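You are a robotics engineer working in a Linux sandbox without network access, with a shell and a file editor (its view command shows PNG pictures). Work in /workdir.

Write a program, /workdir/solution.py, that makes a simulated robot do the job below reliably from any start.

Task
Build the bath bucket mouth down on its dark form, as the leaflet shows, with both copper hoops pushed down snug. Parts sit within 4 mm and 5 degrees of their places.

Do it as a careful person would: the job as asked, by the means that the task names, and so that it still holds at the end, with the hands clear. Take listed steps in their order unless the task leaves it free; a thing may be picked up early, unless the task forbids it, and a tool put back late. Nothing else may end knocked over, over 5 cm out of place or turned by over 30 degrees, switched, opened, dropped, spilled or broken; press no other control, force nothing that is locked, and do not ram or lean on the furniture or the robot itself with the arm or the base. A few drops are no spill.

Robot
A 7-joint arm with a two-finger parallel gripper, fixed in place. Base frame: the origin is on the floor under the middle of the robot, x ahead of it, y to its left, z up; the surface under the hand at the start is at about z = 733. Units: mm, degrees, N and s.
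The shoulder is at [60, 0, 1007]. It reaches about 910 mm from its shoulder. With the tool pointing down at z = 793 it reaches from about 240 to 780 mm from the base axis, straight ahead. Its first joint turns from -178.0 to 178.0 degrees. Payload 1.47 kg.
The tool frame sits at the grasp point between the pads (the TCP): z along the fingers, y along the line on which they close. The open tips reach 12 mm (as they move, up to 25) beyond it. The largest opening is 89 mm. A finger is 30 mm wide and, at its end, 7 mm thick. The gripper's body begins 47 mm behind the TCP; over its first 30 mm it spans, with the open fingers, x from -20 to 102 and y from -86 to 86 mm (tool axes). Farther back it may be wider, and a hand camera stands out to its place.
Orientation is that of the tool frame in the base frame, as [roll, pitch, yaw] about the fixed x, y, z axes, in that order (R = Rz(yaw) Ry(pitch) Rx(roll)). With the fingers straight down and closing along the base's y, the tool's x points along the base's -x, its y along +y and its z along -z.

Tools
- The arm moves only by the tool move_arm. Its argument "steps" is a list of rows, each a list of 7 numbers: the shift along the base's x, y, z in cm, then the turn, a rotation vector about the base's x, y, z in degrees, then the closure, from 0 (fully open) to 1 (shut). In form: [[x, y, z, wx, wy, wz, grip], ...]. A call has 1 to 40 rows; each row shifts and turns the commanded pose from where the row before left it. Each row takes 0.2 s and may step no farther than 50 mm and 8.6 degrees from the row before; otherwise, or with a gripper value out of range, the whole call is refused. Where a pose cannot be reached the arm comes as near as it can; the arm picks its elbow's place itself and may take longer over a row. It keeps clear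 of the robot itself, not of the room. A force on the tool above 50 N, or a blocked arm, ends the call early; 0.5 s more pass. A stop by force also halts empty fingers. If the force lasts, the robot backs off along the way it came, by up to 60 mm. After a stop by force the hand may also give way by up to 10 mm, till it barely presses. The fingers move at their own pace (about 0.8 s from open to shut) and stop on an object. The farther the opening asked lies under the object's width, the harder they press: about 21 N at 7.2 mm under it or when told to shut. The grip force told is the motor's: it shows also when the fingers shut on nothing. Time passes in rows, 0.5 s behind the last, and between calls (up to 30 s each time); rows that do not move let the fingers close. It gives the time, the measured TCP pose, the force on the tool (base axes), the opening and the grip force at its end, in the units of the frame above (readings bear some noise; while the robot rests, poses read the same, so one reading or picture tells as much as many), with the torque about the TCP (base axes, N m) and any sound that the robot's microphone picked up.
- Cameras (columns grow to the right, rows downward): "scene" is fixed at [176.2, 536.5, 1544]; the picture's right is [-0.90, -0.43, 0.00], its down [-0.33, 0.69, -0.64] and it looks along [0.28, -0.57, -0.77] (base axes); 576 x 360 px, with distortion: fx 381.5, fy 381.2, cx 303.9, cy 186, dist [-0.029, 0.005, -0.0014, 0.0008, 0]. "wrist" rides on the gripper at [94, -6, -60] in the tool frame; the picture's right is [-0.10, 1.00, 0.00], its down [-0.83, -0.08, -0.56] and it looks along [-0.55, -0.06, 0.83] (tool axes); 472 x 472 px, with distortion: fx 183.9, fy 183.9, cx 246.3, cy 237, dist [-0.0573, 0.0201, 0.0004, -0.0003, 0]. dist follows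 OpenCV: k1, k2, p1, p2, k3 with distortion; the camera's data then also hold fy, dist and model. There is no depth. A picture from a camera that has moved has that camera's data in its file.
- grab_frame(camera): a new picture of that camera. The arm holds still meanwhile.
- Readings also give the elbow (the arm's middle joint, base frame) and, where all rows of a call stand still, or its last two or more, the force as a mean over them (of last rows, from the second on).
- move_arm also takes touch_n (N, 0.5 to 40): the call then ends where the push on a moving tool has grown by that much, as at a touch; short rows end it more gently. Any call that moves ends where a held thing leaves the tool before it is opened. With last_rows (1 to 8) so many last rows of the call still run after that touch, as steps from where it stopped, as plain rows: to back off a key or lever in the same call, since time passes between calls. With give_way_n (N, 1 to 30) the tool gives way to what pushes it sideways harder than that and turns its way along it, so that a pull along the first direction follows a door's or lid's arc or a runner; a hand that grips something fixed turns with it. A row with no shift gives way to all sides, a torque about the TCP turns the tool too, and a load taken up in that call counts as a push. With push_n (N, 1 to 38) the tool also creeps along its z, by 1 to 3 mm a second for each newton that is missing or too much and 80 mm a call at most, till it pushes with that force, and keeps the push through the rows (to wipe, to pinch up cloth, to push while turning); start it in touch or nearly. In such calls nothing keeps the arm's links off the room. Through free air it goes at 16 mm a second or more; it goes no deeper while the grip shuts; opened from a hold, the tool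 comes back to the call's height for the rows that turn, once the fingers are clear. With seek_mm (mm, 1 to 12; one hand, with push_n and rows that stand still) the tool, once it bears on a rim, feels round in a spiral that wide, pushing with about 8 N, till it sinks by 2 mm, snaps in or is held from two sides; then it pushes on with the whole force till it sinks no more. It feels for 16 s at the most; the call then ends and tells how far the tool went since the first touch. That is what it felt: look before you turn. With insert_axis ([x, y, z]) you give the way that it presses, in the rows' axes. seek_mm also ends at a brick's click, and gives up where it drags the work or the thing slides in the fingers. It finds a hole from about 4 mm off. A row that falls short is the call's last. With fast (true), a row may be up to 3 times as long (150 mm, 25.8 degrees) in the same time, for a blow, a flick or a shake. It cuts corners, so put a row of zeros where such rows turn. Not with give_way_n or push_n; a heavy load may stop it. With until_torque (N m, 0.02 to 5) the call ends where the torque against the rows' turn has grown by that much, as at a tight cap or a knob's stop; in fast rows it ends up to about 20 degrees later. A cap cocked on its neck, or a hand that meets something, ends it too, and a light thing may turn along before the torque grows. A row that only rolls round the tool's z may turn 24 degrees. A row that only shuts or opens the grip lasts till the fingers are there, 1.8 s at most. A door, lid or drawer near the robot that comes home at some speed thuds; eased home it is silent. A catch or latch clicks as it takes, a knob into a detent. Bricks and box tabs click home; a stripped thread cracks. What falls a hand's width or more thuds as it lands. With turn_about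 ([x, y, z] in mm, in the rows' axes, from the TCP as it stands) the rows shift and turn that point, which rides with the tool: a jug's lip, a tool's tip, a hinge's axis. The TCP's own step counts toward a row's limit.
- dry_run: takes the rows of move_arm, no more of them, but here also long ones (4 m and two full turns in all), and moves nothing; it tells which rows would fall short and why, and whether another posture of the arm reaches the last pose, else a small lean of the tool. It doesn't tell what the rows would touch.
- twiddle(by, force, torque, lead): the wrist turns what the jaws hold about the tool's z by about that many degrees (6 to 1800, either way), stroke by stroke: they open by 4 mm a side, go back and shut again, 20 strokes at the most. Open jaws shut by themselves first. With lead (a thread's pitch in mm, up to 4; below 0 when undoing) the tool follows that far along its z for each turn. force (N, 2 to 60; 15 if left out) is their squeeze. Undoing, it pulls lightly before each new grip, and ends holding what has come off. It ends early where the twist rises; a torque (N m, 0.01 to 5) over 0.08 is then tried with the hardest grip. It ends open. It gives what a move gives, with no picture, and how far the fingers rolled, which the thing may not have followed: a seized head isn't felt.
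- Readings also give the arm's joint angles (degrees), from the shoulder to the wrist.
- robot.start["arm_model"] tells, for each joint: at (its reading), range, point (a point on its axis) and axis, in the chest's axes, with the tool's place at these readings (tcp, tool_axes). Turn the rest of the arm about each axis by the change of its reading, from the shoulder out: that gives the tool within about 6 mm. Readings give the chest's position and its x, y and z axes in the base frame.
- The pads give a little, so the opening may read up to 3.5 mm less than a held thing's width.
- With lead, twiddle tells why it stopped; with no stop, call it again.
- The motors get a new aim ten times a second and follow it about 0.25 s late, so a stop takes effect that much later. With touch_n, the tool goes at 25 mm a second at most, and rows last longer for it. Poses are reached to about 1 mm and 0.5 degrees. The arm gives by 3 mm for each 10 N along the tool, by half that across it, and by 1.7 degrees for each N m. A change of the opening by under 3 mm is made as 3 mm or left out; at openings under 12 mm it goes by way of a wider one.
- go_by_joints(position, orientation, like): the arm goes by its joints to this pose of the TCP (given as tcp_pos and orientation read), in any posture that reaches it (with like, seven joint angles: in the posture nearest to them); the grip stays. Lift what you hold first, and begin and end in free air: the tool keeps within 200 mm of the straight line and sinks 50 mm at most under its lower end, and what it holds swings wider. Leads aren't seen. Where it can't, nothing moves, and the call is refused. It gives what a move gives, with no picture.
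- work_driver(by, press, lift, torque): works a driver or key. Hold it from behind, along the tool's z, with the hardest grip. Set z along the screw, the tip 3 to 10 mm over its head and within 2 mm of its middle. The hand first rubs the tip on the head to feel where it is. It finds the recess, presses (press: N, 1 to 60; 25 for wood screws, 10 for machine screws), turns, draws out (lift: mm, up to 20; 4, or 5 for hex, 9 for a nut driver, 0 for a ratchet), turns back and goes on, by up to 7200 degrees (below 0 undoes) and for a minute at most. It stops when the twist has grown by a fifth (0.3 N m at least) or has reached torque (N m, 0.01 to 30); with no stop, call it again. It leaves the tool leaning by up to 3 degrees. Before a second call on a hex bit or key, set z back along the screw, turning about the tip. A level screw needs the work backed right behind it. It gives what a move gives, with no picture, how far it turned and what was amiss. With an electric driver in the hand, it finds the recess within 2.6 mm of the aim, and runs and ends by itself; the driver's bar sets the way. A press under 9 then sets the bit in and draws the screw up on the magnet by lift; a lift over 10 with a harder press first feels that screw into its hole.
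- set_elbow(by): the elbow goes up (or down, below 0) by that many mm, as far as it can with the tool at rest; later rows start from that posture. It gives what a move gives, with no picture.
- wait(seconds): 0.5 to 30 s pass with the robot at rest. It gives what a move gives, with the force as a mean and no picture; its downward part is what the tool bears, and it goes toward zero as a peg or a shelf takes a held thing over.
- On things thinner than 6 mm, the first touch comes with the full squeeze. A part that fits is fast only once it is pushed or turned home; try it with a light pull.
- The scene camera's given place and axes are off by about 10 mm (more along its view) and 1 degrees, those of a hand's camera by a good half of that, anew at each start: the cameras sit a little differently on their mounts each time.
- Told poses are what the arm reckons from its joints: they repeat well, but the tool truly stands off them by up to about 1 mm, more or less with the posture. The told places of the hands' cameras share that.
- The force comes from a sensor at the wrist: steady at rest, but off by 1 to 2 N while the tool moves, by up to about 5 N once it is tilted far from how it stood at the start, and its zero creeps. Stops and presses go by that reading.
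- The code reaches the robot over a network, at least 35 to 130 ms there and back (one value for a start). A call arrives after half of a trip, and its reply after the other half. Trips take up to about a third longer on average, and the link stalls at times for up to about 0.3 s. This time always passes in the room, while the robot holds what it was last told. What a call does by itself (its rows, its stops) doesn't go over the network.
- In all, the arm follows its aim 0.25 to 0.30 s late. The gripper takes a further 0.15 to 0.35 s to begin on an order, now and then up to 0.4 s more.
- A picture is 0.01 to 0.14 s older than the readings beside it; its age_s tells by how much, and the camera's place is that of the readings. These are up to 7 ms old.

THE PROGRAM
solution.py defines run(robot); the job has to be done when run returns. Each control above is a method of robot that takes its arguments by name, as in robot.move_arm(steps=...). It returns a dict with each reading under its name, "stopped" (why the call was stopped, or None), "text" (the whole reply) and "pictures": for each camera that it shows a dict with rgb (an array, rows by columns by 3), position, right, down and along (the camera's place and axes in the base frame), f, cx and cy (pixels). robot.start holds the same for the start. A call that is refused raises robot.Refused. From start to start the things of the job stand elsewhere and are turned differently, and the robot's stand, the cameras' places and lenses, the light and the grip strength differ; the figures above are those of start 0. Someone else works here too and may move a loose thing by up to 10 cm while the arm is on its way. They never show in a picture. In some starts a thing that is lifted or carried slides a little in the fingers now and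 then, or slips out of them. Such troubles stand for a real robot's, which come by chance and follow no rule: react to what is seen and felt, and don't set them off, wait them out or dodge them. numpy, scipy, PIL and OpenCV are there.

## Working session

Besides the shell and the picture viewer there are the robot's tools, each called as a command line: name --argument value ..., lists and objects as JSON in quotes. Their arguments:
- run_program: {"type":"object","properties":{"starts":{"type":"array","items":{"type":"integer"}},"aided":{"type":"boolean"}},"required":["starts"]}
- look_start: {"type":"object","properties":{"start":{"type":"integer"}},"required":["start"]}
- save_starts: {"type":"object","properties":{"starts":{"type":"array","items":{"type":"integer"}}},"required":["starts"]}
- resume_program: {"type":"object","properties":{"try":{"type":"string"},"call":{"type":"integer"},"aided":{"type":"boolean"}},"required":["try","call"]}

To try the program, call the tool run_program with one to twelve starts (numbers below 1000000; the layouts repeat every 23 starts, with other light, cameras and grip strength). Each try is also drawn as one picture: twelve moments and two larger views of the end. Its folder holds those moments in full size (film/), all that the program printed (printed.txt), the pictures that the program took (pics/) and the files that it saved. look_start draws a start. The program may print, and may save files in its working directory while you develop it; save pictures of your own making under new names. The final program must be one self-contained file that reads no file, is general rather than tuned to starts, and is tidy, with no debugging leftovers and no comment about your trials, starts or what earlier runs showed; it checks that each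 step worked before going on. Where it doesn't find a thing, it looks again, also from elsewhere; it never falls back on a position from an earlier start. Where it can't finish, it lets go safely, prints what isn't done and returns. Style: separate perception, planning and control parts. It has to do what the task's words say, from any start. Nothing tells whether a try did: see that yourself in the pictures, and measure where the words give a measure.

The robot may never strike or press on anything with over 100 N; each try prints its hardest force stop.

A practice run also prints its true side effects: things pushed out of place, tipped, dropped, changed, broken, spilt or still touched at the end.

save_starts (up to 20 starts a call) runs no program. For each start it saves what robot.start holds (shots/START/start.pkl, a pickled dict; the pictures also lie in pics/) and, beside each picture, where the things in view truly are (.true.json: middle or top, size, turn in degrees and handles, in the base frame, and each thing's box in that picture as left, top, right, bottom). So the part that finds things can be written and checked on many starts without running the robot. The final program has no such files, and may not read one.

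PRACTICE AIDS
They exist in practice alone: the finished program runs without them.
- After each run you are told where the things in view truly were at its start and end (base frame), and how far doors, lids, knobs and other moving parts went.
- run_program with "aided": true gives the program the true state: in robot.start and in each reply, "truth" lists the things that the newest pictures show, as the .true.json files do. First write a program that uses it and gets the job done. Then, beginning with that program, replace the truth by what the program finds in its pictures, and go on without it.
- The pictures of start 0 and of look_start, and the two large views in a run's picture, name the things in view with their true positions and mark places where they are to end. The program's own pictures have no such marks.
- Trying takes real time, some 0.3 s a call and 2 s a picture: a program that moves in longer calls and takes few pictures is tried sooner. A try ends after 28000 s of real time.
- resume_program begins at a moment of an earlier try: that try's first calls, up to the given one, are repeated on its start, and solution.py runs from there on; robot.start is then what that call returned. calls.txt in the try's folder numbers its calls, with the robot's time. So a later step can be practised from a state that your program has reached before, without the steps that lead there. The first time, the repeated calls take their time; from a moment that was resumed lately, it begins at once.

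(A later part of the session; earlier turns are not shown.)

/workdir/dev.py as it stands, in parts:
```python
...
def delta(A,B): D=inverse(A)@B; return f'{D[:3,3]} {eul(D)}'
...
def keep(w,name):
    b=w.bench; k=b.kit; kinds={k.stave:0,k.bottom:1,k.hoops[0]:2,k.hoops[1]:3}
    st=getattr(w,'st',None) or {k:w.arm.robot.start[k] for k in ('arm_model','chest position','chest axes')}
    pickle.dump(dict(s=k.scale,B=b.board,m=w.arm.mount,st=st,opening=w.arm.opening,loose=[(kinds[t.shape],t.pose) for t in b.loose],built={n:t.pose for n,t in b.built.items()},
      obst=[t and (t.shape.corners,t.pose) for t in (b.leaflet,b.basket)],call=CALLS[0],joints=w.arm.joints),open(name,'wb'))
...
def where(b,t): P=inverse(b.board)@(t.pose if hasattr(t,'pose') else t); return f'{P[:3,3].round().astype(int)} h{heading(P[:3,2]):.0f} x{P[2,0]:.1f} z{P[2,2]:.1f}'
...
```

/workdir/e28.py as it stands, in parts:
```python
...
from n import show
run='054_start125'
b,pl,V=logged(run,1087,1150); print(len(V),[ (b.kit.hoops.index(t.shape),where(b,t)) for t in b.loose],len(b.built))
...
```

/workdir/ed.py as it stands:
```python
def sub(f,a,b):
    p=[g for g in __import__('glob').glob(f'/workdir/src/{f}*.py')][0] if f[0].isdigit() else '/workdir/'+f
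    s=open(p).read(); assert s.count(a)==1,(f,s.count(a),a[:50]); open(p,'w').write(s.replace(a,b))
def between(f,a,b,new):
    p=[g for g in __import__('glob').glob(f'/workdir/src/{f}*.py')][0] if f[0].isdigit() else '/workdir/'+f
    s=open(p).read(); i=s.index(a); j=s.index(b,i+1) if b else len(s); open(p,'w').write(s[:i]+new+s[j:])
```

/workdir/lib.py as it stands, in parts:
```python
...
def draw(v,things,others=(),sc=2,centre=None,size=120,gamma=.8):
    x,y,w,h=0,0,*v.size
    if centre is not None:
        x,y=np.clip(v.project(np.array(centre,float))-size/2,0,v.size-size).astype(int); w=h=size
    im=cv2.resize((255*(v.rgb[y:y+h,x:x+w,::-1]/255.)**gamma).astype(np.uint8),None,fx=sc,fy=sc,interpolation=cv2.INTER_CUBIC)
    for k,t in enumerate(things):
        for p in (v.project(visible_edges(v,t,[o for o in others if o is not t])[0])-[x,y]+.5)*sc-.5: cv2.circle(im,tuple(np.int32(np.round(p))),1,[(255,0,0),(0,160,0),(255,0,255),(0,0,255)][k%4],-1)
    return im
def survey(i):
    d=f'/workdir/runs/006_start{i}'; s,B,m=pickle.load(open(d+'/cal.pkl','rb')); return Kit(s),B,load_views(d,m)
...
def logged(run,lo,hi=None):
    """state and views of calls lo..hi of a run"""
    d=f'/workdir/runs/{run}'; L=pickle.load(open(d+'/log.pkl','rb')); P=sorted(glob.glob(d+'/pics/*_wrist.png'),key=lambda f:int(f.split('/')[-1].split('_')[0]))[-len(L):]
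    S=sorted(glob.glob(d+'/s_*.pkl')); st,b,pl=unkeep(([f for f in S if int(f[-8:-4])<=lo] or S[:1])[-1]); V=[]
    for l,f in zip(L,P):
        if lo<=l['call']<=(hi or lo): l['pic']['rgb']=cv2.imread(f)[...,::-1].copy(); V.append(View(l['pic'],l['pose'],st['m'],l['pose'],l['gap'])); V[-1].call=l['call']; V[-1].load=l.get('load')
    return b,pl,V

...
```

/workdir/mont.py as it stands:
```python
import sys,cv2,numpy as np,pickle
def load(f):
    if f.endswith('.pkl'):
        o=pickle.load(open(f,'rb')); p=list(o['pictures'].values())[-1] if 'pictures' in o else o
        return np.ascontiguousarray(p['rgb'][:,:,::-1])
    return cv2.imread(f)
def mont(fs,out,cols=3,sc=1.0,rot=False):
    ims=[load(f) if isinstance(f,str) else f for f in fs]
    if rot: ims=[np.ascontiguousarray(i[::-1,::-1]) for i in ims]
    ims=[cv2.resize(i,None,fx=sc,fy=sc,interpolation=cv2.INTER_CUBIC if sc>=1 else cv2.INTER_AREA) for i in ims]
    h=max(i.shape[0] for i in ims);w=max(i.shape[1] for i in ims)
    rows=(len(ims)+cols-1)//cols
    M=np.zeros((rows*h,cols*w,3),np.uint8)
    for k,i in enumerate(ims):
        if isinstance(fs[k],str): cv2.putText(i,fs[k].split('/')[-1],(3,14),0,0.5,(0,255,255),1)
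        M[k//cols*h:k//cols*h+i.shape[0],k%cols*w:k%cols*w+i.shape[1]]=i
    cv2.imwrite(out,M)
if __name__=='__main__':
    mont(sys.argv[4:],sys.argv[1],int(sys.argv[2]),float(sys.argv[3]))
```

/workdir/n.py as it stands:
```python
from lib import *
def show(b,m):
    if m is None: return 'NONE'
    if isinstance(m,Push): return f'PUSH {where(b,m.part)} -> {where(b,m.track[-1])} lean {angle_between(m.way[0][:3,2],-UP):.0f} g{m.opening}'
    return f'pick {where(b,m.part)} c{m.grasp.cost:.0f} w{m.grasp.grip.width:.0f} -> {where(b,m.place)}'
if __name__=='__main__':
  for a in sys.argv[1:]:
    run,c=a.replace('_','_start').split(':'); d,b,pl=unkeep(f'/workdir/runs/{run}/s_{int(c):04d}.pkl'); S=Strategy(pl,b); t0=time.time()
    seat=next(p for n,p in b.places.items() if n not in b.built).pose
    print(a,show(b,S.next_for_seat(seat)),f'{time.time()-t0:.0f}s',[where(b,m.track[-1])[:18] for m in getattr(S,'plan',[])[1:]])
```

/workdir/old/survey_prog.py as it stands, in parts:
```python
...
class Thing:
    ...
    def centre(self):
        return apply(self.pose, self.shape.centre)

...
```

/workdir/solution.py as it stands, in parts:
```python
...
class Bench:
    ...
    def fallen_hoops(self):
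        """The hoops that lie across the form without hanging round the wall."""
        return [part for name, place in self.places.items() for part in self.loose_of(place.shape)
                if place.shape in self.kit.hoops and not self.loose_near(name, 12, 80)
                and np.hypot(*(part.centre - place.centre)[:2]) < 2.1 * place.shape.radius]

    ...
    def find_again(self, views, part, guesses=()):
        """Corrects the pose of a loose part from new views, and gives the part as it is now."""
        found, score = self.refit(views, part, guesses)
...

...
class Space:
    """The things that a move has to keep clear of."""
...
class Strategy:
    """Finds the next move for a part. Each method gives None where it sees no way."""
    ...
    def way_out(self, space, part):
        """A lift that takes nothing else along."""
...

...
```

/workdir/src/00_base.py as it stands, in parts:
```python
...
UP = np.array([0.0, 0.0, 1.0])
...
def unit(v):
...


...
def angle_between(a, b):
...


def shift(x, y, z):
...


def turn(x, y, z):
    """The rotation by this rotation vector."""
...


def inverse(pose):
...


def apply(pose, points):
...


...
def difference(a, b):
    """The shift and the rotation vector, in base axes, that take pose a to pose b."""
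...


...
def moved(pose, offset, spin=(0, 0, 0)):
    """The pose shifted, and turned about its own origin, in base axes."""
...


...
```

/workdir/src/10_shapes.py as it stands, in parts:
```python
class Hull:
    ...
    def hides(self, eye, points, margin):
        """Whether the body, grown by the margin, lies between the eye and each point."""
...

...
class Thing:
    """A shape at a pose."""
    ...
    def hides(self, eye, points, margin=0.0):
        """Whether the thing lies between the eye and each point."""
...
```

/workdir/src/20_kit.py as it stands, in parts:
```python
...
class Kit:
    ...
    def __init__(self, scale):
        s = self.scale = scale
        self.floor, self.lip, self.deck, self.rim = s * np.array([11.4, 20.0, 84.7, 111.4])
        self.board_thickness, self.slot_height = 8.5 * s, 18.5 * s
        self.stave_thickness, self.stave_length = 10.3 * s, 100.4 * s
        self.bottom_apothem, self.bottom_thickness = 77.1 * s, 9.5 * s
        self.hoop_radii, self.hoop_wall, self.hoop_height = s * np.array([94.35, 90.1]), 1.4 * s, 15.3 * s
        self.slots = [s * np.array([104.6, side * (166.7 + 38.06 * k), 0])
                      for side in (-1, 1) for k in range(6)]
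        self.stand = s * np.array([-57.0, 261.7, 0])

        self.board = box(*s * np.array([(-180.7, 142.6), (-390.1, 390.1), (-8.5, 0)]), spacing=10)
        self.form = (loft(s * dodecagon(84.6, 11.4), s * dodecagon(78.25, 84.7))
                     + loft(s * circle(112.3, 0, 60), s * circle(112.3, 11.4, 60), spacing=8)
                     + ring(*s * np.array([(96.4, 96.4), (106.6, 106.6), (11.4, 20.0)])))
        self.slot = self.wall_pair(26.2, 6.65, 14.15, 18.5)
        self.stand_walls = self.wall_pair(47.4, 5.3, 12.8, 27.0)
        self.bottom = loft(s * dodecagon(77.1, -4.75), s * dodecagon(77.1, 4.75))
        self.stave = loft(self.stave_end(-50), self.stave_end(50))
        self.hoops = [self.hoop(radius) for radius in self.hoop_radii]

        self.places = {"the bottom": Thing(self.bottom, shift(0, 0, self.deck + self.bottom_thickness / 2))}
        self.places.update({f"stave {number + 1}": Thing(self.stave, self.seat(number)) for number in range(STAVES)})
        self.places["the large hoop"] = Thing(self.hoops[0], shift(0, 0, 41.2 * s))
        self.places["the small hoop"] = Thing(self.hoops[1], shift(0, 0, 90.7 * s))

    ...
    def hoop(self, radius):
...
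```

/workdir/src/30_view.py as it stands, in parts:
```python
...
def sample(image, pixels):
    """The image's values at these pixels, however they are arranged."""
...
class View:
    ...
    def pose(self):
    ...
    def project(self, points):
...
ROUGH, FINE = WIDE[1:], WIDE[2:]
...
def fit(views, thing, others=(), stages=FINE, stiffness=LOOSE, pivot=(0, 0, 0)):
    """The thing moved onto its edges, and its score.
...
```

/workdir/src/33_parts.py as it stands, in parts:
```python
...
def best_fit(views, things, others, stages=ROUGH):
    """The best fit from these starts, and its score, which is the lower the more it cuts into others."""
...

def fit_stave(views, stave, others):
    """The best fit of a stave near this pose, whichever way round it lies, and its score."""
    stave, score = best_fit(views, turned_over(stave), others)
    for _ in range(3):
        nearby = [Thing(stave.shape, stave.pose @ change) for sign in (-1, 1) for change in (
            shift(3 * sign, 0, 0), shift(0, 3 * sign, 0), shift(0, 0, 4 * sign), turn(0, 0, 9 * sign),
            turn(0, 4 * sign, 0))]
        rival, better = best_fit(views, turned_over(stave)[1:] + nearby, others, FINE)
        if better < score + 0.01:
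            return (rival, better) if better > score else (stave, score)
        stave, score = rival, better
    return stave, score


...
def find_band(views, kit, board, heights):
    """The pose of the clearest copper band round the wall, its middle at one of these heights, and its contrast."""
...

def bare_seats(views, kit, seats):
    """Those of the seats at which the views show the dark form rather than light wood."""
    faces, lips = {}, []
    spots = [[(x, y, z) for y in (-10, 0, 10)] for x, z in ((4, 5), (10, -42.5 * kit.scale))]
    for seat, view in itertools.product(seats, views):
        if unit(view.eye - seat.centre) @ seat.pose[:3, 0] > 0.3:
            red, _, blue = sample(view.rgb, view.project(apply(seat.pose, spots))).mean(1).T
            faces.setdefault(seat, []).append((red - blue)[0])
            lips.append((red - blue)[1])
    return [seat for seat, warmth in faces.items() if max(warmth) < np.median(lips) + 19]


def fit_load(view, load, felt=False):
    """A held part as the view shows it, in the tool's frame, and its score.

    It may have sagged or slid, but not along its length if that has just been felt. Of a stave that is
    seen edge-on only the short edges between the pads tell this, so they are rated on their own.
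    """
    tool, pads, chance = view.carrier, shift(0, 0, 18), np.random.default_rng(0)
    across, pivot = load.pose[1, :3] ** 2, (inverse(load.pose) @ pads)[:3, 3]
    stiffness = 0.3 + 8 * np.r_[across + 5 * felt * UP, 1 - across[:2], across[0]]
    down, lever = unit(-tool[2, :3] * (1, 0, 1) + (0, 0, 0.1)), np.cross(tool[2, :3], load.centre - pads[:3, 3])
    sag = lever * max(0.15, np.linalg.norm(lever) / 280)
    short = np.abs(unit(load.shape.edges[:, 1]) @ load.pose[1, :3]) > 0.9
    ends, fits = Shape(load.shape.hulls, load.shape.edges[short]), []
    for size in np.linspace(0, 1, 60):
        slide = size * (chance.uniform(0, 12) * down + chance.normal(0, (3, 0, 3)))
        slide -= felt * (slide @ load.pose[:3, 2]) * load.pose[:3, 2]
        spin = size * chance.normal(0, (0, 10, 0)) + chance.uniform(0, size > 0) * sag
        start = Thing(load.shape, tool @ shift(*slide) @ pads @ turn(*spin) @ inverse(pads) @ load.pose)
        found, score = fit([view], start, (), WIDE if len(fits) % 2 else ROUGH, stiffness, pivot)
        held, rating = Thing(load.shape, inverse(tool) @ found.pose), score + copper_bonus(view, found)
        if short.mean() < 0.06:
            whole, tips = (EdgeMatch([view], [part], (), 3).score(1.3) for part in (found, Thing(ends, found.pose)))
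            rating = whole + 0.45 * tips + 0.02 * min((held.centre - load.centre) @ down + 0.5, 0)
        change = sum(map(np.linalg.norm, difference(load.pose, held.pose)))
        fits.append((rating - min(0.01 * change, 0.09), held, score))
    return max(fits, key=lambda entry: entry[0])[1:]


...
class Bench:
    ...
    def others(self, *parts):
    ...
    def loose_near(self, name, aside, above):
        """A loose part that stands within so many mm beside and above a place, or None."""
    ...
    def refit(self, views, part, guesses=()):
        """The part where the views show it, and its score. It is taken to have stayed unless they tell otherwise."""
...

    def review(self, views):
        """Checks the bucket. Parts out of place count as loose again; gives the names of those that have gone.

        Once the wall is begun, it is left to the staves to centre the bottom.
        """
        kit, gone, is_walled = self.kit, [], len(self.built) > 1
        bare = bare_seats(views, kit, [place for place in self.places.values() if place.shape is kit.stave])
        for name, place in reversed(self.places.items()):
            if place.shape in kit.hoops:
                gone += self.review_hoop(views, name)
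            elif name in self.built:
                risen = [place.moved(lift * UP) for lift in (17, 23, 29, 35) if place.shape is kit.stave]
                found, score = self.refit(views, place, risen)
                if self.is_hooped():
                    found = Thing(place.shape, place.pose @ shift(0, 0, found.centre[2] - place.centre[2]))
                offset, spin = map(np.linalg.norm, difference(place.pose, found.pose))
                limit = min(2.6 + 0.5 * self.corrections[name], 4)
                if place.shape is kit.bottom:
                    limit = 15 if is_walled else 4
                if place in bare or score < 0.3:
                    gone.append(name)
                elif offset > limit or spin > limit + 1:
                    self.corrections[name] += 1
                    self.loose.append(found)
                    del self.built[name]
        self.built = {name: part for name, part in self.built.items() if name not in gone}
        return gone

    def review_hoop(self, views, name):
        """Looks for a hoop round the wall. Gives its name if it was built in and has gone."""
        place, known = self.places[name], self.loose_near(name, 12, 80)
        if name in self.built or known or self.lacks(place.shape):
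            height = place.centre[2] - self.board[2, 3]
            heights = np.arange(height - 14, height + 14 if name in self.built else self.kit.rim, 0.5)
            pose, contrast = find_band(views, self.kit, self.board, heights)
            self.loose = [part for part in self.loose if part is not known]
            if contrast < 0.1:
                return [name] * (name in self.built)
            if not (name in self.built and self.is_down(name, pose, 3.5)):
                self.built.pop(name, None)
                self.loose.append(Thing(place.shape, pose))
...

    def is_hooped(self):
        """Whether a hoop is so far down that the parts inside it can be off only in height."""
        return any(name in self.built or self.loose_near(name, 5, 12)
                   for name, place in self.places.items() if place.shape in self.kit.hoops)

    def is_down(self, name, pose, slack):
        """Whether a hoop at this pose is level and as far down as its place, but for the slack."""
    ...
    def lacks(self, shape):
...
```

View /workdir/v/a.png

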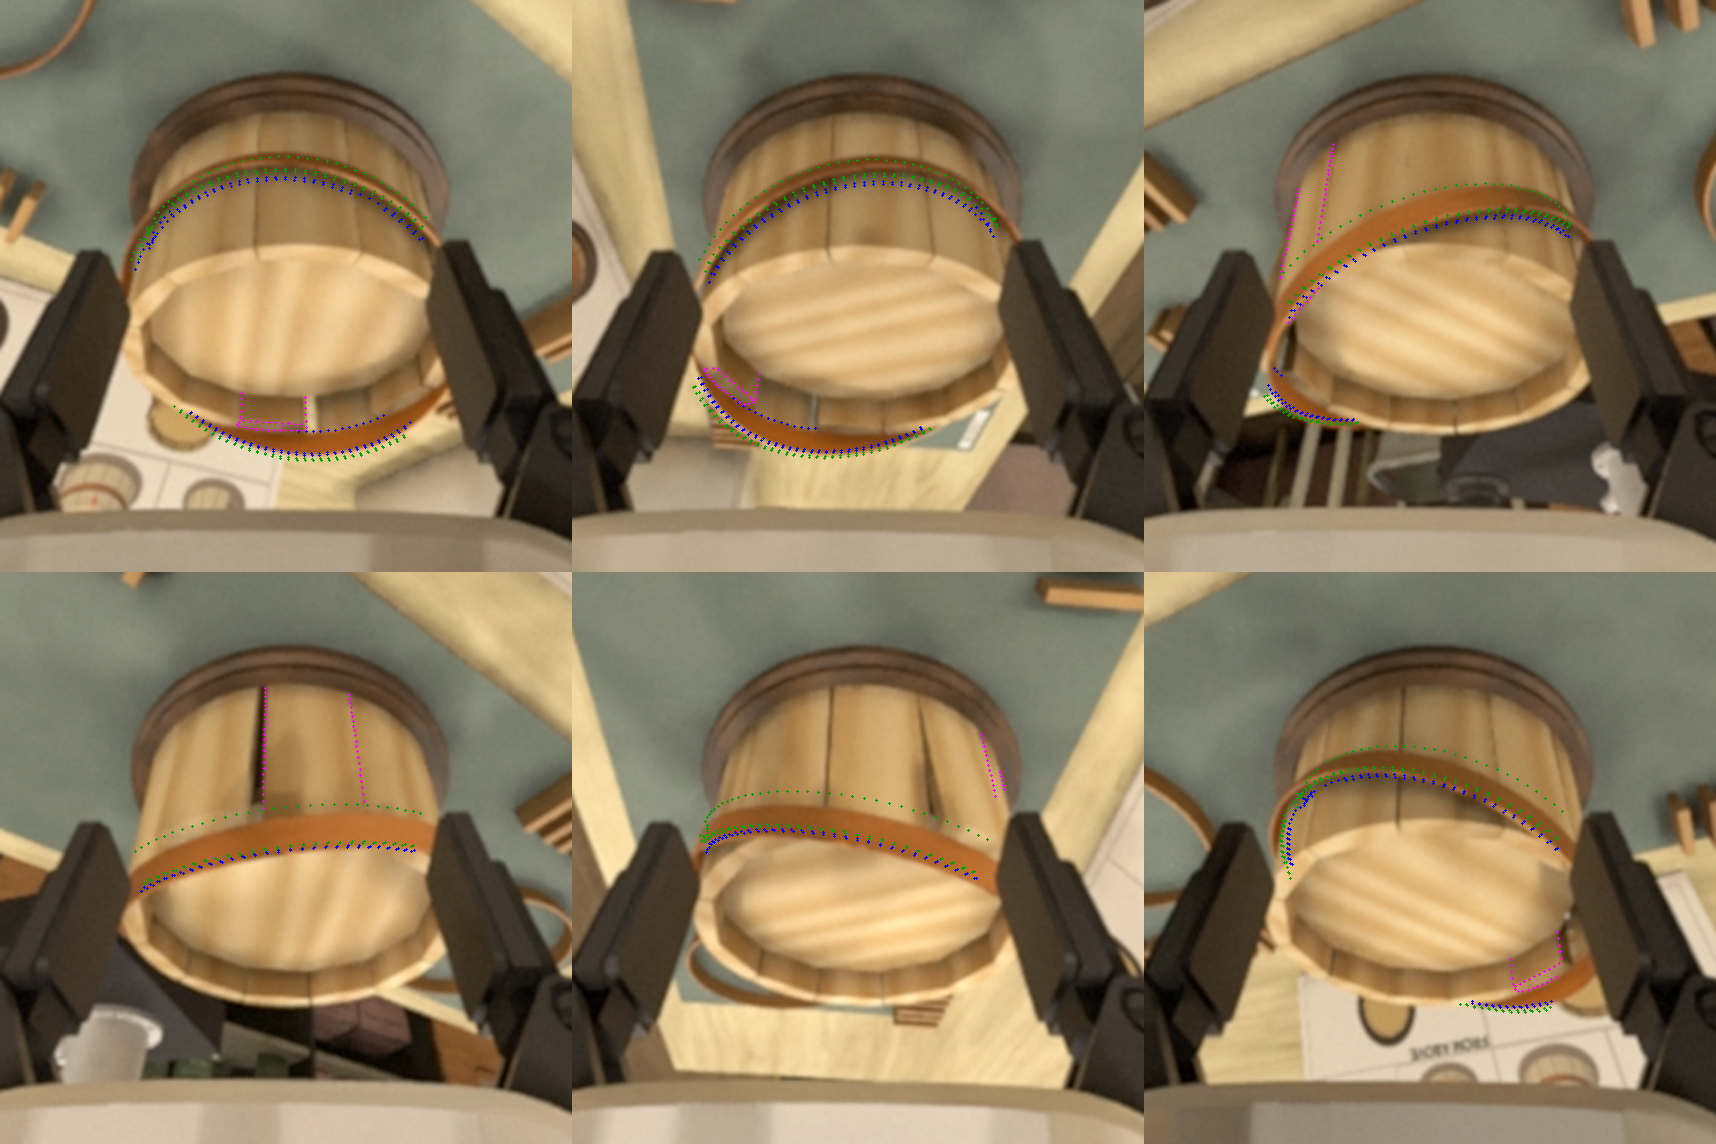

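```bash
cd /workdir && cat src/20_kit.py | sed -n 1,103p; cat > e29.py <<'E'
from lib import *
run='054_start125'
b,pl,V=logged(run,1087,1150); near=V[-6:]; b.loose=[]; k=b.kit
seats=[p for p in b.places.values() if p.shape is k.stave]
print('bare',[seats.index(s)+1 for s in bare_seats(near,k,seats)])
print(b.review_hoop(near,'the large hoop'),[where(b,t) for t in b.loose])
h,s=b.refit(V,b.loose[0]); print(s,where(b,h),angle_between(h.pose[:3,2],UP))
for hh in (b.loose[0],h):
  b.loose=[hh]
  for n,p in b.built.items():
    f,s=b.refit(near,p); print(n,round(s,2),delta(p.pose,f.pose))
E
python e29.py
```

```text
# ======================================================================================
# The kit and the hand
# ======================================================================================

STAVES = 12
LEAN = 4.95
SEAT_SHIFT = 2.3
WIDE_OPEN = 89.0
FINGER_WIDTH = 30.0


class Kit:
    """The shapes of the kit, which are known up to one common scale.

    The board's frame lies under the form's middle, with x towards the racks. A stave's frame lies
    in its middle, with x out of its round face and z along that face to the narrow end.
    """

    def __init__(self, scale):
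        s = self.scale = scale
        self.floor, self.lip, self.deck, self.rim = s * np.array([11.4, 20.0, 84.7, 111.4])
        self.board_thickness, self.slot_height = 8.5 * s, 18.5 * s
        self.stave_thickness, self.stave_length = 10.3 * s, 100.4 * s
        self.bottom_apothem, self.bottom_thickness = 77.1 * s, 9.5 * s
        self.hoop_radii, self.hoop_wall, self.hoop_height = s * np.array([94.35, 90.1]), 1.4 * s, 15.3 * s
        self.slots = [s * np.array([104.6, side * (166.7 + 38.06 * k), 0])
                      for side in (-1, 1) for k in range(6)]
        self.stand = s * np.array([-57.0, 261.7, 0])

        self.board = box(*s * np.array([(-180.7, 142.6), (-390.1, 390.1), (-8.5, 0)]), spacing=10)
        self.form = (loft(s * dodecagon(84.6, 11.4), s * dodecagon(78.25, 84.7))
                     + loft(s * circle(112.3, 0, 60), s * circle(112.3, 11.4, 60), spacing=8)
                     + ring(*s * np.array([(96.4, 96.4), (106.6, 106.6), (11.4, 20.0)])))
        self.slot = self.wall_pair(26.2, 6.65, 14.15, 18.5)
        self.stand_walls = self.wall_pair(47.4, 5.3, 12.8, 27.0)
        self.bottom = loft(s * dodecagon(77.1, -4.75), s * dodecagon(77.1, 4.75))
        self.stave = loft(self.stave_end(-50), self.stave_end(50))
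        self.hoops = [self.hoop(radius) for radius in self.hoop_radii]

        self.places = {"the bottom": Thing(self.bottom, shift(0, 0, self.deck + self.bottom_thickness / 2))}
        self.places.update({f"stave {number + 1}": Thing(self.stave, self.seat(number)) for number in range(STAVES)})
        self.places["the large hoop"] = Thing(self.hoops[0], shift(0, 0, 41.2 * s))
        self.places["the small hoop"] = Thing(self.hoops[1], shift(0, 0, 90.7 * s))

    def wall_pair(self, half_length, inner, outer, height):
        walls = [box(*self.scale * np.array([(-half_length, half_length), ys, (0, height)]), spacing=7)
                 for ys in ((inner, outer), (-outer, -inner))]
        return walls[0] + walls[1]

    def stave_end(self, z):
        flat = 79.3 - z * np.tan(np.radians(LEAN))
        half = flat * np.tan(np.radians(15))
        outline = np.vstack([(flat, -half, 0), (flat + 10.3) * level(np.linspace(-15, 15, 7)), (flat, half, 0)])
        return self.scale * apply(turn(0, LEAN, 0), outline + (-84.45, 0, z))

    def hoop(self, radius):
        zs = np.array([-0.5, 0.5]) * self.hoop_height
        radii = radius - zs * np.tan(np.radians(LEAN))
        return ring(radii - self.hoop_wall / 2, radii + self.hoop_wall / 2, zs)

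    def stave_width(self, z):
        return 46.4 * self.scale - 0.0447 * z

    def outer_radius(self, height):
        """The finished bucket's radius at this height over the board."""
        return 95.0 * self.scale - (height - self.floor) * np.tan(np.radians(LEAN))

    def seat(self, number):
        """Where this stave is stood, in the board's frame; the leaflet starts in front.

        It stands a little aside on its face of the form. That brakes the first hoop, which draws it to the middle.
        """
        s = self.scale
        return turn(0, 0, 180 + 360 / STAVES * number) @ shift(86.0 * s, SEAT_SHIFT, 61.4 * s) @ turn(0, -LEAN, 0)

    def in_slot(self, slot, side, lean=6.0):
        """A stave that stands in this slot with its round face to the left (1) or right (-1)."""
        return shift(*slot) @ turn(0, 0, 90 * side) @ turn(0, -lean, 0) @ shift(0, 0, self.stave_length / 2)

    def fixtures(self, board):
        """The board with all that is fixed to it."""
        return ([Thing(self.board, board), Thing(self.form, board),
                 Thing(self.stand_walls, board @ shift(*self.stand))]
                + [Thing(self.slot, board @ shift(*slot)) for slot in self.slots])


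def fingertip(gap):
    """How far the tips reach beyond the TCP at this opening."""
    return float(np.sqrt(55.0 ** 2 - (gap / 2 - 9) ** 2) - 30)


def hand_boxes(gap):
    """The gripper at this opening, as (x, y, z) ranges in the tool's frame."""
    tip, pad = fingertip(gap), gap / 2
    finger = [((-15, 15), (pad, pad + 7), (tip - 12, tip)),
              ((-16, 16), (pad, pad + 13), (tip - 42, tip - 12)),
              ((-16, 16), (pad * 0.7, pad + 20), (tip - 56, tip - 42)),
              ((-16, 16), (pad * 0.4, pad + 33), (tip - 64, tip - 56)),
              ((-16, 16), (0, 52 + 0.78 * pad), (-85, tip - 64))]
    mirrored = [(xs, (-ys[1], -ys[0]), zs) for xs, ys, zs in finger]
    return finger + mirrored + [((-28, 28), (-51, 51), (-82, -46)), ((-60, 38), (-51, 51), (-175, -82))]


bare [2, 3, 4]
[] ['[ 0  0 93] h-123 x0.2 z0.9']
0.5405378783508699 [-3 -6 95] h-120 x0.2 z1.0 17.871661961108607
the bottom 0.8 [-0.3 -0.  -0.1] [-0.  -0.1 -0.1]
stave 1 0.62 [-0.   0.4 -0. ] [ 0. -0.  0.]
stave 2 0.59 [ 0.1 -0.2  0. ] [0.1 0.3 0.9]
stave 3 0.56 [-0.3 -0.   0.1] [-0.1 -0.3  0.3]
stave 4 0.58 [0.1 0.2 0.1] [ 0.1 -0.3 -0. ]
stave 5 0.5 [-0.1 -0.   0. ] [ 0.   0.2 -0.2]
stave 6 0.52 [ 1.2 -4.3 -0. ] [-1.  -0.  -1.2]
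stave 7 0.44 [-0.1 -4.9  0.3] [0.2 0.1 1.5]
stave 8 0.58 [ 0.1 -4.  -0.1] [ 0.6 -0.6  0.6]
stave 9 0.41 [0.1 0.6 0.6] [-0.5  0.1  0.4]
stave 10 0.56 [ 1.7  0.5 -1.5] [0.1 0.6 4.1]
stave 11 0.53 [ 0.1 -0.6  0. ] [ 0.2 -0.3 -0.1]
stave 12 0.59 [-0.4  0.6 -0. ] [0.2 0.2 0.2]
the bottom 0.81 [-0.3 -0.  -0.1] [-0.  -0.1 -0.1]
stave 1 0.64 [-0.   0.4 -0. ] [-0. -0.  0.]
stave 2 0.6 [ 0.1 -0.2  0. ] [0.1 0.3 0.9]
stave 3 0.58 [-0.3 -0.1  0.1] [-0.1 -0.2  0.4]
stave 4 0.6 [0.1 0.2 0.1] [ 0.1 -0.3 -0. ]
stave 5 0.5 [-0.1 -0.   0. ] [ 0.   0.2 -0.2]
stave 6 0.51 [ 1.2 -4.2 -0. ] [-0.9 -0.1 -1.1]
stave 7 0.42 [-0.1 -5.2  0.3] [0.7 0.  1.5]
stave 8 0.52 [ 0.1 -4.  -0.2] [ 0.5 -0.3  0.6]
stave 9 0.43 [-0.4  0.3  1.3] [-0.1 -0.7  0.4]
stave 10 0.57 [-0.4 -1.6 -0.1] [-1.   0.4 -1.7]
stave 11 0.59 [-0.6 -1.8  0.1] [-0.2 -0.1 -1.2]
stave 12 0.61 [ 0.  -1.8  0. ] [ 0.1 -0.  -0. ]
```

```bash
cd /workdir && sed -n 1,125p src/10_shapes.py | grep -n "def \|\"\"\"" ; sed -n '/^def visible_edges/,/^class/p' src/30_view.py; sed -n '/^class Thing/,$p' src/10_shapes.py; cat e27.py
```

```text
2:    """A convex body."""
4:    def __init__(self, corners):
10:    def distance(self, points):
11:        """How far each point is outside, at the least; below 0 inside."""
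14:    def hides(self, eye, points, margin):
15:        """Whether the body, grown by the margin, lies between the eye and each point."""
23:    """Convex bodies, and points along their edges.
27:    """
29:    def __init__(self, hulls, edges):
35:    def __add__(self, other):
39:def loft_edges(lower, upper, spacing):
40:    """The edge points of the body between two like polygons that run counter-clockwise."""
54:def loft(lower, upper, spacing=4.0):
58:def box(xs, ys, zs, spacing=4.0):
64:def circle(radius, z, count=120):
68:def dodecagon(apothem, z):
72:def ring(inner, outer, zs):
73:    """A ring with these (lower, upper) radii and heights."""
81:    """A shape at a pose."""
83:    def __init__(self, shape, pose):
88:    def corners(self):
91:    def moved(self, offset, spin=(0, 0, 0)):
94:    def distance(self, points, limit=30.0):
95:        """How far each point is from the thing, up to the limit."""
107:    def may_hide(self, eye, other):
112:    def hides(self, eye, points, margin=0.0):
113:        """Whether the thing lies between the eye and each point."""
def visible_edges(view, thing, others):
    """The edge points of the thing that the view should show, and their stretches."""
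    eye = view.eye
    places, stretches, first, second = thing.shape.edges.transpose(1, 0, 2)
    sight = unit(apply(inverse(thing.pose), eye) - places)
    a, b = (sight * first).sum(1), (sight * second).sum(1)
    crease = ((first * second).sum(1) < 0.7) & (np.minimum(a, b) > 0.15)
    chosen = np.flatnonzero((a * b < 0) | crease)
    points = apply(thing.pose, places[chosen] + 3 * sight[chosen])
    keep = view.shows(view.project(points))
    for other in others:
        if keep.any() and other.may_hide(eye, thing):
            keep[keep] = ~other.hides(eye, points[keep])
    return apply(thing.pose, places[chosen[keep]]), stretches[chosen[keep]] @ thing.pose[:3, :3].T


class EdgeMatch:
class Thing:
    """A shape at a pose."""

    def __init__(self, shape, pose):
        self.shape, self.pose = shape, pose
        self.centre = apply(pose, shape.centre)

    @property
    def corners(self):
        return apply(self.pose, self.shape.corners)

    def moved(self, offset, spin=(0, 0, 0)):
        return Thing(self.shape, moved(self.pose, offset, spin))

    def distance(self, points, limit=30.0):
        """How far each point is from the thing, up to the limit."""
        out = np.full(len(points), float(limit))
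        near = np.flatnonzero(((points - self.centre) ** 2).sum(1) < (self.shape.radius + limit) ** 2)
        if len(near):
            local = apply(inverse(self.pose), points[near])
            inside = ((local > self.shape.corners.min(0) - limit)
                      & (local < self.shape.corners.max(0) + limit)).all(1)
            if inside.any():
                gaps = [hull.distance(local[inside]) for hull in self.shape.hulls]
                out[near[inside]] = np.min(gaps, 0, initial=limit)
        return out

    def may_hide(self, eye, other):
        ray, towards = other.centre - eye, self.centre - eye
        aside = towards - ray * min(max(towards @ ray / (ray @ ray), 0), 1)
        return aside @ aside < (self.shape.radius + other.shape.radius) ** 2

    def hides(self, eye, points, margin=0.0):
        """Whether the thing lies between the eye and each point."""
        out = np.zeros(len(points), bool)
        back = inverse(self.pose)
        eye, points = apply(back, eye), apply(back, points)
        rays = unit(points - eye)
        for hull in self.shape.hulls:
            towards = hull.centre - eye
            near = towards @ towards - (rays @ towards) ** 2 < (hull.radius + margin) ** 2
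            if near.any():
                out[near] |= hull.hides(eye, points[near], margin)
        return out


from lib import *
def one(run):
    b,pl,V=logged(run,1,52); V=V[-17:]; out=[]; H=[t for t in b.loose if t.shape in b.kit.hoops]
    if run.startswith('054'): b.built={}; b.loose=[]; b.survey(V)
    b.loose=[t for t in b.loose if t.shape is b.kit.bottom]
    for h in sorted(H,key=lambda h:b.kit.hoops.index(h.shape)):
        flat=shift(*h.centre[:2],b.board[2,3]+b.kit.hoop_height/2); s=''
        for sh in b.kit.hoops:
            F=[best_fit(V,[Thing(sh,moved(flat,z*UP))],b.others()) for z in (0,4,8,-4)]; f,sc=max(F,key=lambda x:x[1])
            g,s2=fit(nearest_views(V,h.centre),Thing(sh,flat),b.others(),ROUGH,(.3,.3,1e3,1e4,1e4,1)); g3,s3=fit(V,Thing(sh,flat),b.others(),ROUGH)
            s+=f' {sc:.2f} z{f.centre[2]-flat[2,3]:+.0f} t{angle_between(f.pose[:3,2],UP):.0f} flat {s2:.2f} all {s3:.2f} z{g3.centre[2]-flat[2,3]:+.0f}|'
        out.append(s)
    return run[9:]+' ||'.join(out)
from multiprocessing import Pool
for r in Pool(2).imap(one,['054_start125']+[f.split('/')[1] for f in sorted(glob.glob('runs/051*')+glob.glob('runs/049*'))]): print(r,flush=True)
```

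```bash
cd /workdir && python - <<'E'
from ed import *
between('33','def bare_seats','def fit_load','''def bare_seats(views, kit, seats, hoops):
    """Those of the seats at which the views show the dark form rather than light wood or one of the hoops."""
    faces, lips = {}, []
    spots = [[(x, y, z) for y in (-10, 0, 10)] for x, z in ((4, 5), (10, -42.5 * kit.scale))]
    for seat, view in itertools.product(seats, views):
        if unit(view.eye - seat.centre) @ seat.pose[:3, 0] > 0.3:
            points = apply(seat.pose, spots)
            red, _, blue = sample(view.rgb, view.project(points)).mean(1).T
            is_hidden = any(hoop.hides(view.eye, points[0], 4).any() for hoop in hoops)
            faces.setdefault(seat, []).append(np.inf if is_hidden else (red - blue)[0])
            lips.append((red - blue)[1])
    return [seat for seat, warmth in faces.items() if max(warmth) < np.median(lips) + 19]


''')
between('33','    def review(self','    def is_hooped','''    def review(self, views):
        """Checks the bucket. Parts out of place count as loose again; gives the names of those that have gone.

        Once the wall is begun, it is left to the staves to centre the bottom.
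        """
        kit, is_walled = self.kit, len(self.built) > 1
        gone = self.review_hoops(views)
        bare = bare_seats(views, kit, [place for place in self.places.values() if place.shape is kit.stave],
                          [part for part in self.loose if part.shape in kit.hoops])
        for name, place in reversed(self.places.items()):
            if name in self.built and place.shape not in kit.hoops:
                found, score = self.refit(views, place, upsets(kit, place) if place.shape is kit.stave else [])
                if self.is_hooped():
                    found = Thing(place.shape, place.pose @ shift(0, 0, found.centre[2] - place.centre[2]))
                offset, spin = map(np.linalg.norm, difference(place.pose, found.pose))
                limit = min(2.6 + 0.5 * self.corrections[name], 4)
                if place.shape is kit.bottom:
                    limit = 15 if is_walled else 4
                if place in bare or score < 0.3:
                    gone.append(name)
                elif offset > limit or spin > limit + 1:
                    self.corrections[name] += 1
                    self.loose.append(found)
                    del self.built[name]
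        self.built = {name: part for name, part in self.built.items() if name not in gone}
        return gone

    def review_hoops(self, views):
        """Looks for the small hoop round the wall once it is due, and for the large one below it."""
        large, small = (name for name, place in self.places.items() if place.shape in self.kit.hoops)
        gone = self.review_hoop(views, small, self.kit.rim) if large in self.built or small in self.built else []
        is_topped = small in self.built or self.loose_near(small, 12, 80)
        return gone + self.review_hoop(views, large, self.kit.rim * (0.6 if is_topped else 1))

    def review_hoop(self, views, name, ceiling):
        """Looks for a hoop round the wall, up to a height. Gives its name if it was built in and has gone."""
        place, known = self.places[name], self.loose_near(name, 12, 80)
        if name in self.built or known or self.lacks(place.shape):
            height = place.centre[2] - self.board[2, 3]
            heights = np.arange(height - 14, height + 14 if name in self.built else ceiling, 0.5)
            pose, contrast = find_band(views, self.kit, self.board, heights)
            self.loose = [part for part in self.loose if part is not known]
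            if contrast < 0.1:
                return [name] * (name in self.built)
            if not (name in self.built and self.is_down(name, pose, 3.5)):
                self.built.pop(name, None)
                self.loose.append(Thing(place.shape, pose))
        return []

''')
sub('33','def fit_stave(','''def upsets(kit, seat):
    """The stave of a seat as it may have risen out of the groove, or have tipped outward in it."""
    foot = shift(0, 0, -kit.stave_length / 2)
    return ([seat.moved(lift * UP) for lift in (17, 23, 29, 35)]
            + [Thing(seat.shape, seat.pose @ foot @ turn(0, lean, 0) @ inverse(foot)) for lean in (7, 12, 17)])


def fit_stave(''')
E
cat > e29.py <<'E'
from lib import *
run='054_start125'
b,pl,V=logged(run,1087,1150); near=V[-6:]; b.loose=[]; k=b.kit
seats=[p for p in b.places.values() if p.shape is k.stave]
print(b.review_hoops(near),[where(b,t) for t in b.loose])
print('bare',[seats.index(s)+1 for s in bare_seats(near,k,seats,b.loose)])
F=[]
for n,p in b.built.items():
    if p.shape is k.stave:
        f,s=b.refit(near,p,upsets(k,p)); r,s2=best_fit(near,upsets(k,p)[4:],b.others(p)); r,s3=fit(near,r,b.others(p),FINE); print(n,round(s,2),delta(p.pose,f.pose),'| lean',round(s2,2),round(s3,2),delta(p.pose,r.pose))
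        if n[-2:] in(' 6',' 7',' 8',' 9'): F.append(f)
mont([draw(v,F,b.others(*seats[5:9])+F,2.2,apply(b.board,(0,0,70)),260) for v in near],'v/a.png',3)
E
python e29.py
```

```text
[] ['[ 0  0 93] h-123 x0.2 z0.9']
bare []
stave 1 0.62 [-0.   0.4 -0. ] [ 0. -0.  0.] | lean 0.28 0.37 [ 2.3 -0.6 -3.9] [ 1.2  5.3 -0.3]
stave 2 0.59 [ 0.1 -0.2  0. ] [0.1 0.3 0.9] | lean 0.29 0.4 [ 4.3  0.3 -0.8] [-1.   6.5 -0.3]
stave 3 0.56 [-0.3 -0.   0.1] [-0.1 -0.3  0.3] | lean 0.23 0.34 [ 2.5 -1.8 -3.7] [ 1.4  4.  -1.3]
stave 4 0.58 [0.1 0.2 0.1] [ 0.1 -0.3 -0. ] | lean 0.29 0.43 [ 4.1 -0.4 -0.9] [ 1.3  6.3 -1.5]
stave 5 0.5 [-0.1 -0.   0. ] [ 0.   0.2 -0.2] | lean 0.27 0.35 [ 3.  -1.5 -3.8] [ 0.8  4.  -3.5]
stave 6 0.52 [ 1.2 -4.3 -0. ] [-1.  -0.  -1.2] | lean 0.23 0.36 [ 2.8  0.7 -4.2] [ 2.6  4.7 -0.2]
stave 7 0.44 [-0.1 -4.9  0.3] [0.2 0.1 1.5] | lean 0.19 0.29 [ 7.1 -0.2 -1.5] [1.8 4.8 2.9]
stave 8 0.58 [ 0.1 -4.  -0.1] [ 0.6 -0.6  0.6] | lean 0.31 0.34 [ 8.2 -3.6  1.6] [-0.2 10.1  1.5]
stave 9 0.49 [ 3.9 -0.8  0.6] [-0.1  5.   0.5] | lean 0.49 0.5 [ 3.9 -0.8  0.7] [-0.2  4.9  0.6]
stave 10 0.56 [ 1.7  0.5 -1.5] [0.1 0.6 4.1] | lean 0.3 0.31 [9.3 0.1 1.6] [ 1.8 10.2  1.4]
stave 11 0.53 [ 0.1 -0.6  0. ] [ 0.2 -0.3 -0.1] | lean 0.23 0.37 [ 2.4 -0.5 -0.8] [ 1.   8.2 -0.6]
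stave 12 0.59 [-0.4  0.6 -0. ] [0.2 0.2 0.2] | lean 0.36 0.42 [ 4.1 -1.9 -0.9] [-0.9  6.4 -1.2]
```

View /workdir/v/a.png

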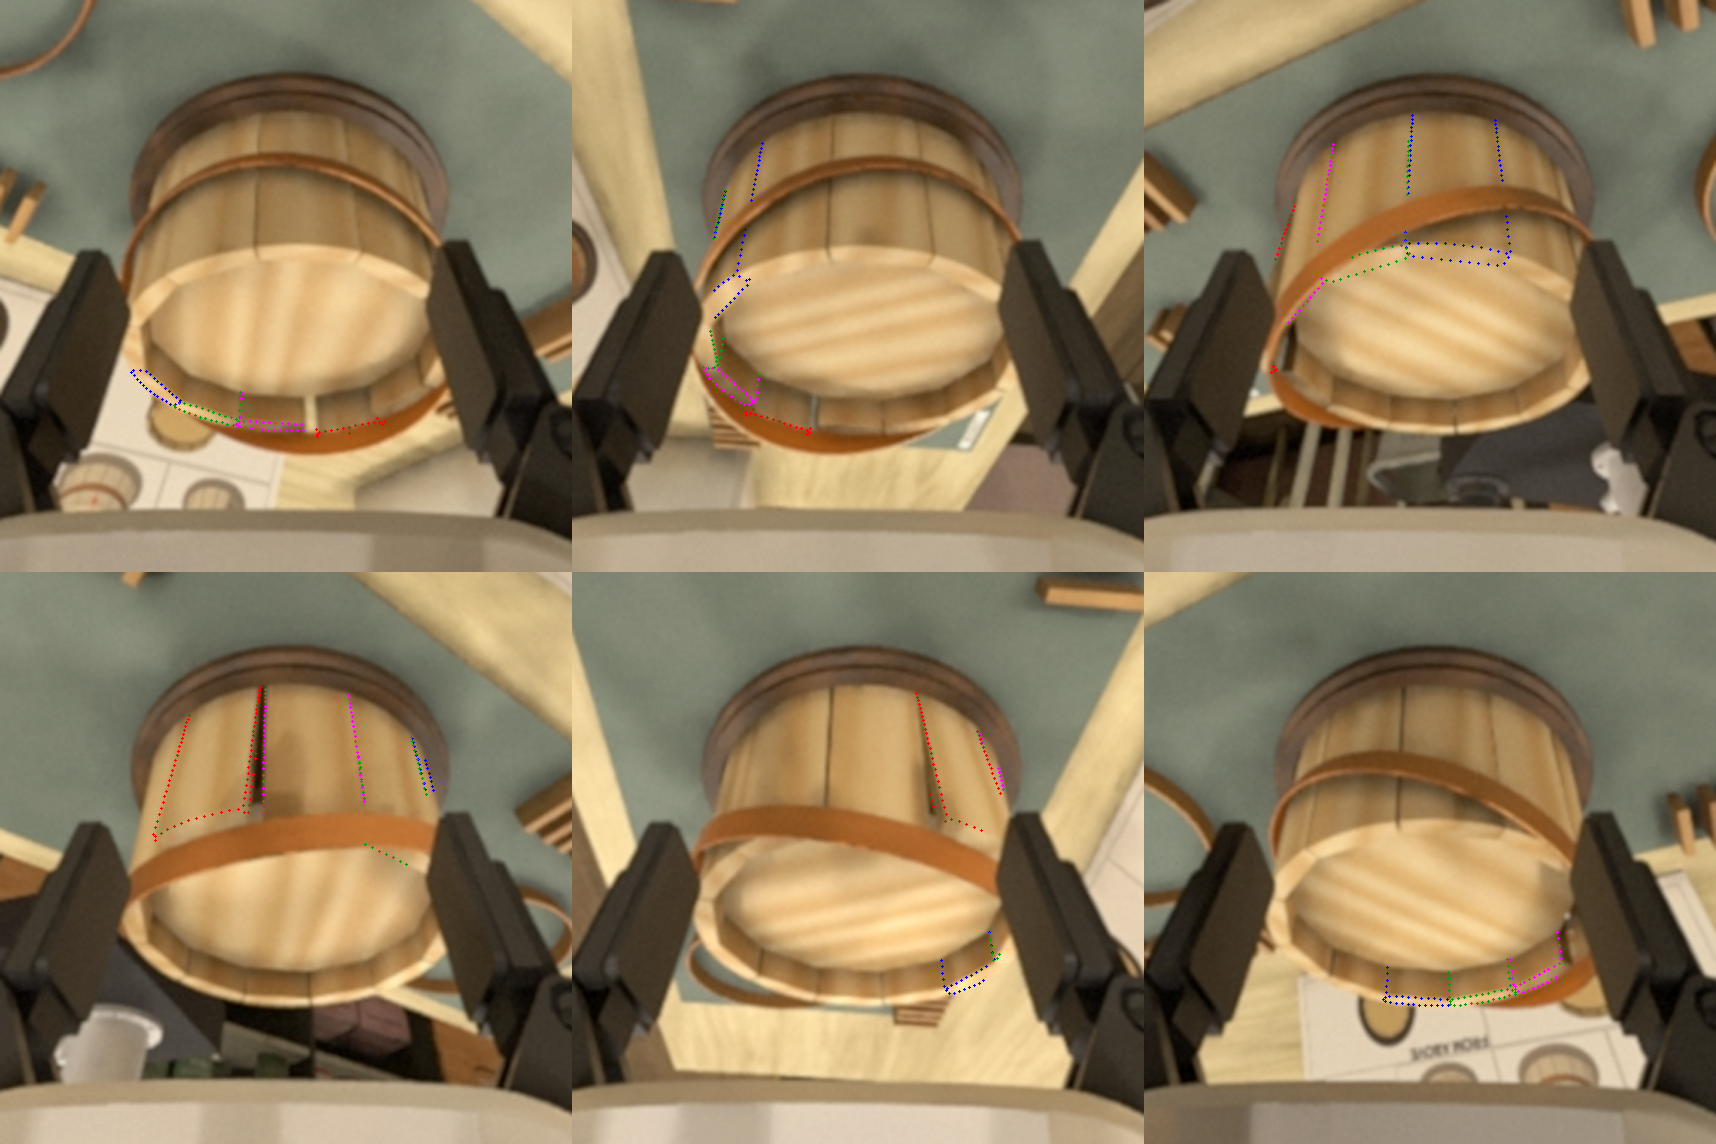

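```bash
cd /workdir && cmp solution.py old/solution_054.py && echo solution_unchanged; python - <<'E'
from ed import *
sub('33','for lean in (7, 12, 17)])','for lean in (5, 10)])')
E
cat > e28.py <<'E'
from lib import *
from n import show
run='054_start125'
b,pl,V=logged(run,1087,1150)
near=V[-6:]; views=V[:-6]
e=[Thing(b.kit.hoops[1],t.pose) for t in b.loose if apply(inverse(b.board),t.centre)[1]<0]
b.loose=[]; t0=time.time()
print('gone',b.review(near),len(b.built),[(n) for n in b.places if n not in b.built]); 
b.survey(views+near,e); print(time.time()-t0)
for t in b.loose:
    if t.shape in b.kit.hoops: print('hoop',b.kit.hoops.index(t.shape),where(b,t),angle_between(t.pose[:3,2],UP),t in b.fallen_hoops())
class W: pass
w=W(); w.bench=b; d=pickle.load(open(f'runs/{run}/s_1065.pkl','rb')); w.st=d['st']; w.arm=W(); w.arm.mount=d['m']; w.arm.opening=89; w.arm.joints=d['joints']; keep(w,'v/s125.pkl')
S=Strategy(pl,b)
for h in b.fallen_hoops():
  for k in range(2):
    print('way',S.way_out(Space(b.others(h)),h))
    for f in (S.for_hoop,S.hoop_aside): m=f(h); print(show(b,m),m and (angle_between(m.grasp.pose[:3,2],-UP),m.lift,where(b,m.grasp.pose)))
    h=b.find_again(V,h); print(where(b,h))
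E
python e28.py
```

```text
solution_unchanged
gone [] 11 ['stave 7', 'stave 8', 'the large hoop', 'the small hoop']
20.591923475265503
hoop 0 [ 0  0 93] h-123 x0.2 z0.9 19.137659209004628 True
hoop 1 [ -65 -275   10] h-100 x-0.0 z1.0 1.8575043367185589 False
way [ 0.  0. 36.]
pick [ 0  0 93] h-123 x0.3 z0.9 c0 w3 -> [  0   0 119] h0 x0.0 z1.0 (19.137659209004628, array([ 0.,  0., 36.]), '[ 85  23 142] h57 x-0.2 z-0.9')
pick [ 0  0 93] h-123 x0.3 z0.9 c0 w3 -> [-70 280  14] h0 x0.0 z1.0 (19.137659209004628, array([ 0.,  0., 36.]), '[ 85  23 142] h57 x-0.2 z-0.9')
[-3 -6 95] h-120 x0.2 z1.0
way [ 0.  0. 36.]
pick [-3 -6 95] h-120 x0.2 z1.0 c0 w3 -> [  0   0 119] h0 x0.0 z1.0 (17.851499437810602, array([ 0.,  0., 36.]), '[ 83  18 141] h60 x-0.2 z-1.0')
pick [-3 -6 95] h-120 x0.2 z1.0 c0 w3 -> [-70 280  14] h0 x0.0 z1.0 (17.851499437810602, array([ 0.,  0., 36.]), '[ 83  18 141] h60 x-0.2 z-1.0')
[-3 -6 95] h-120 x0.2 z1.0
```

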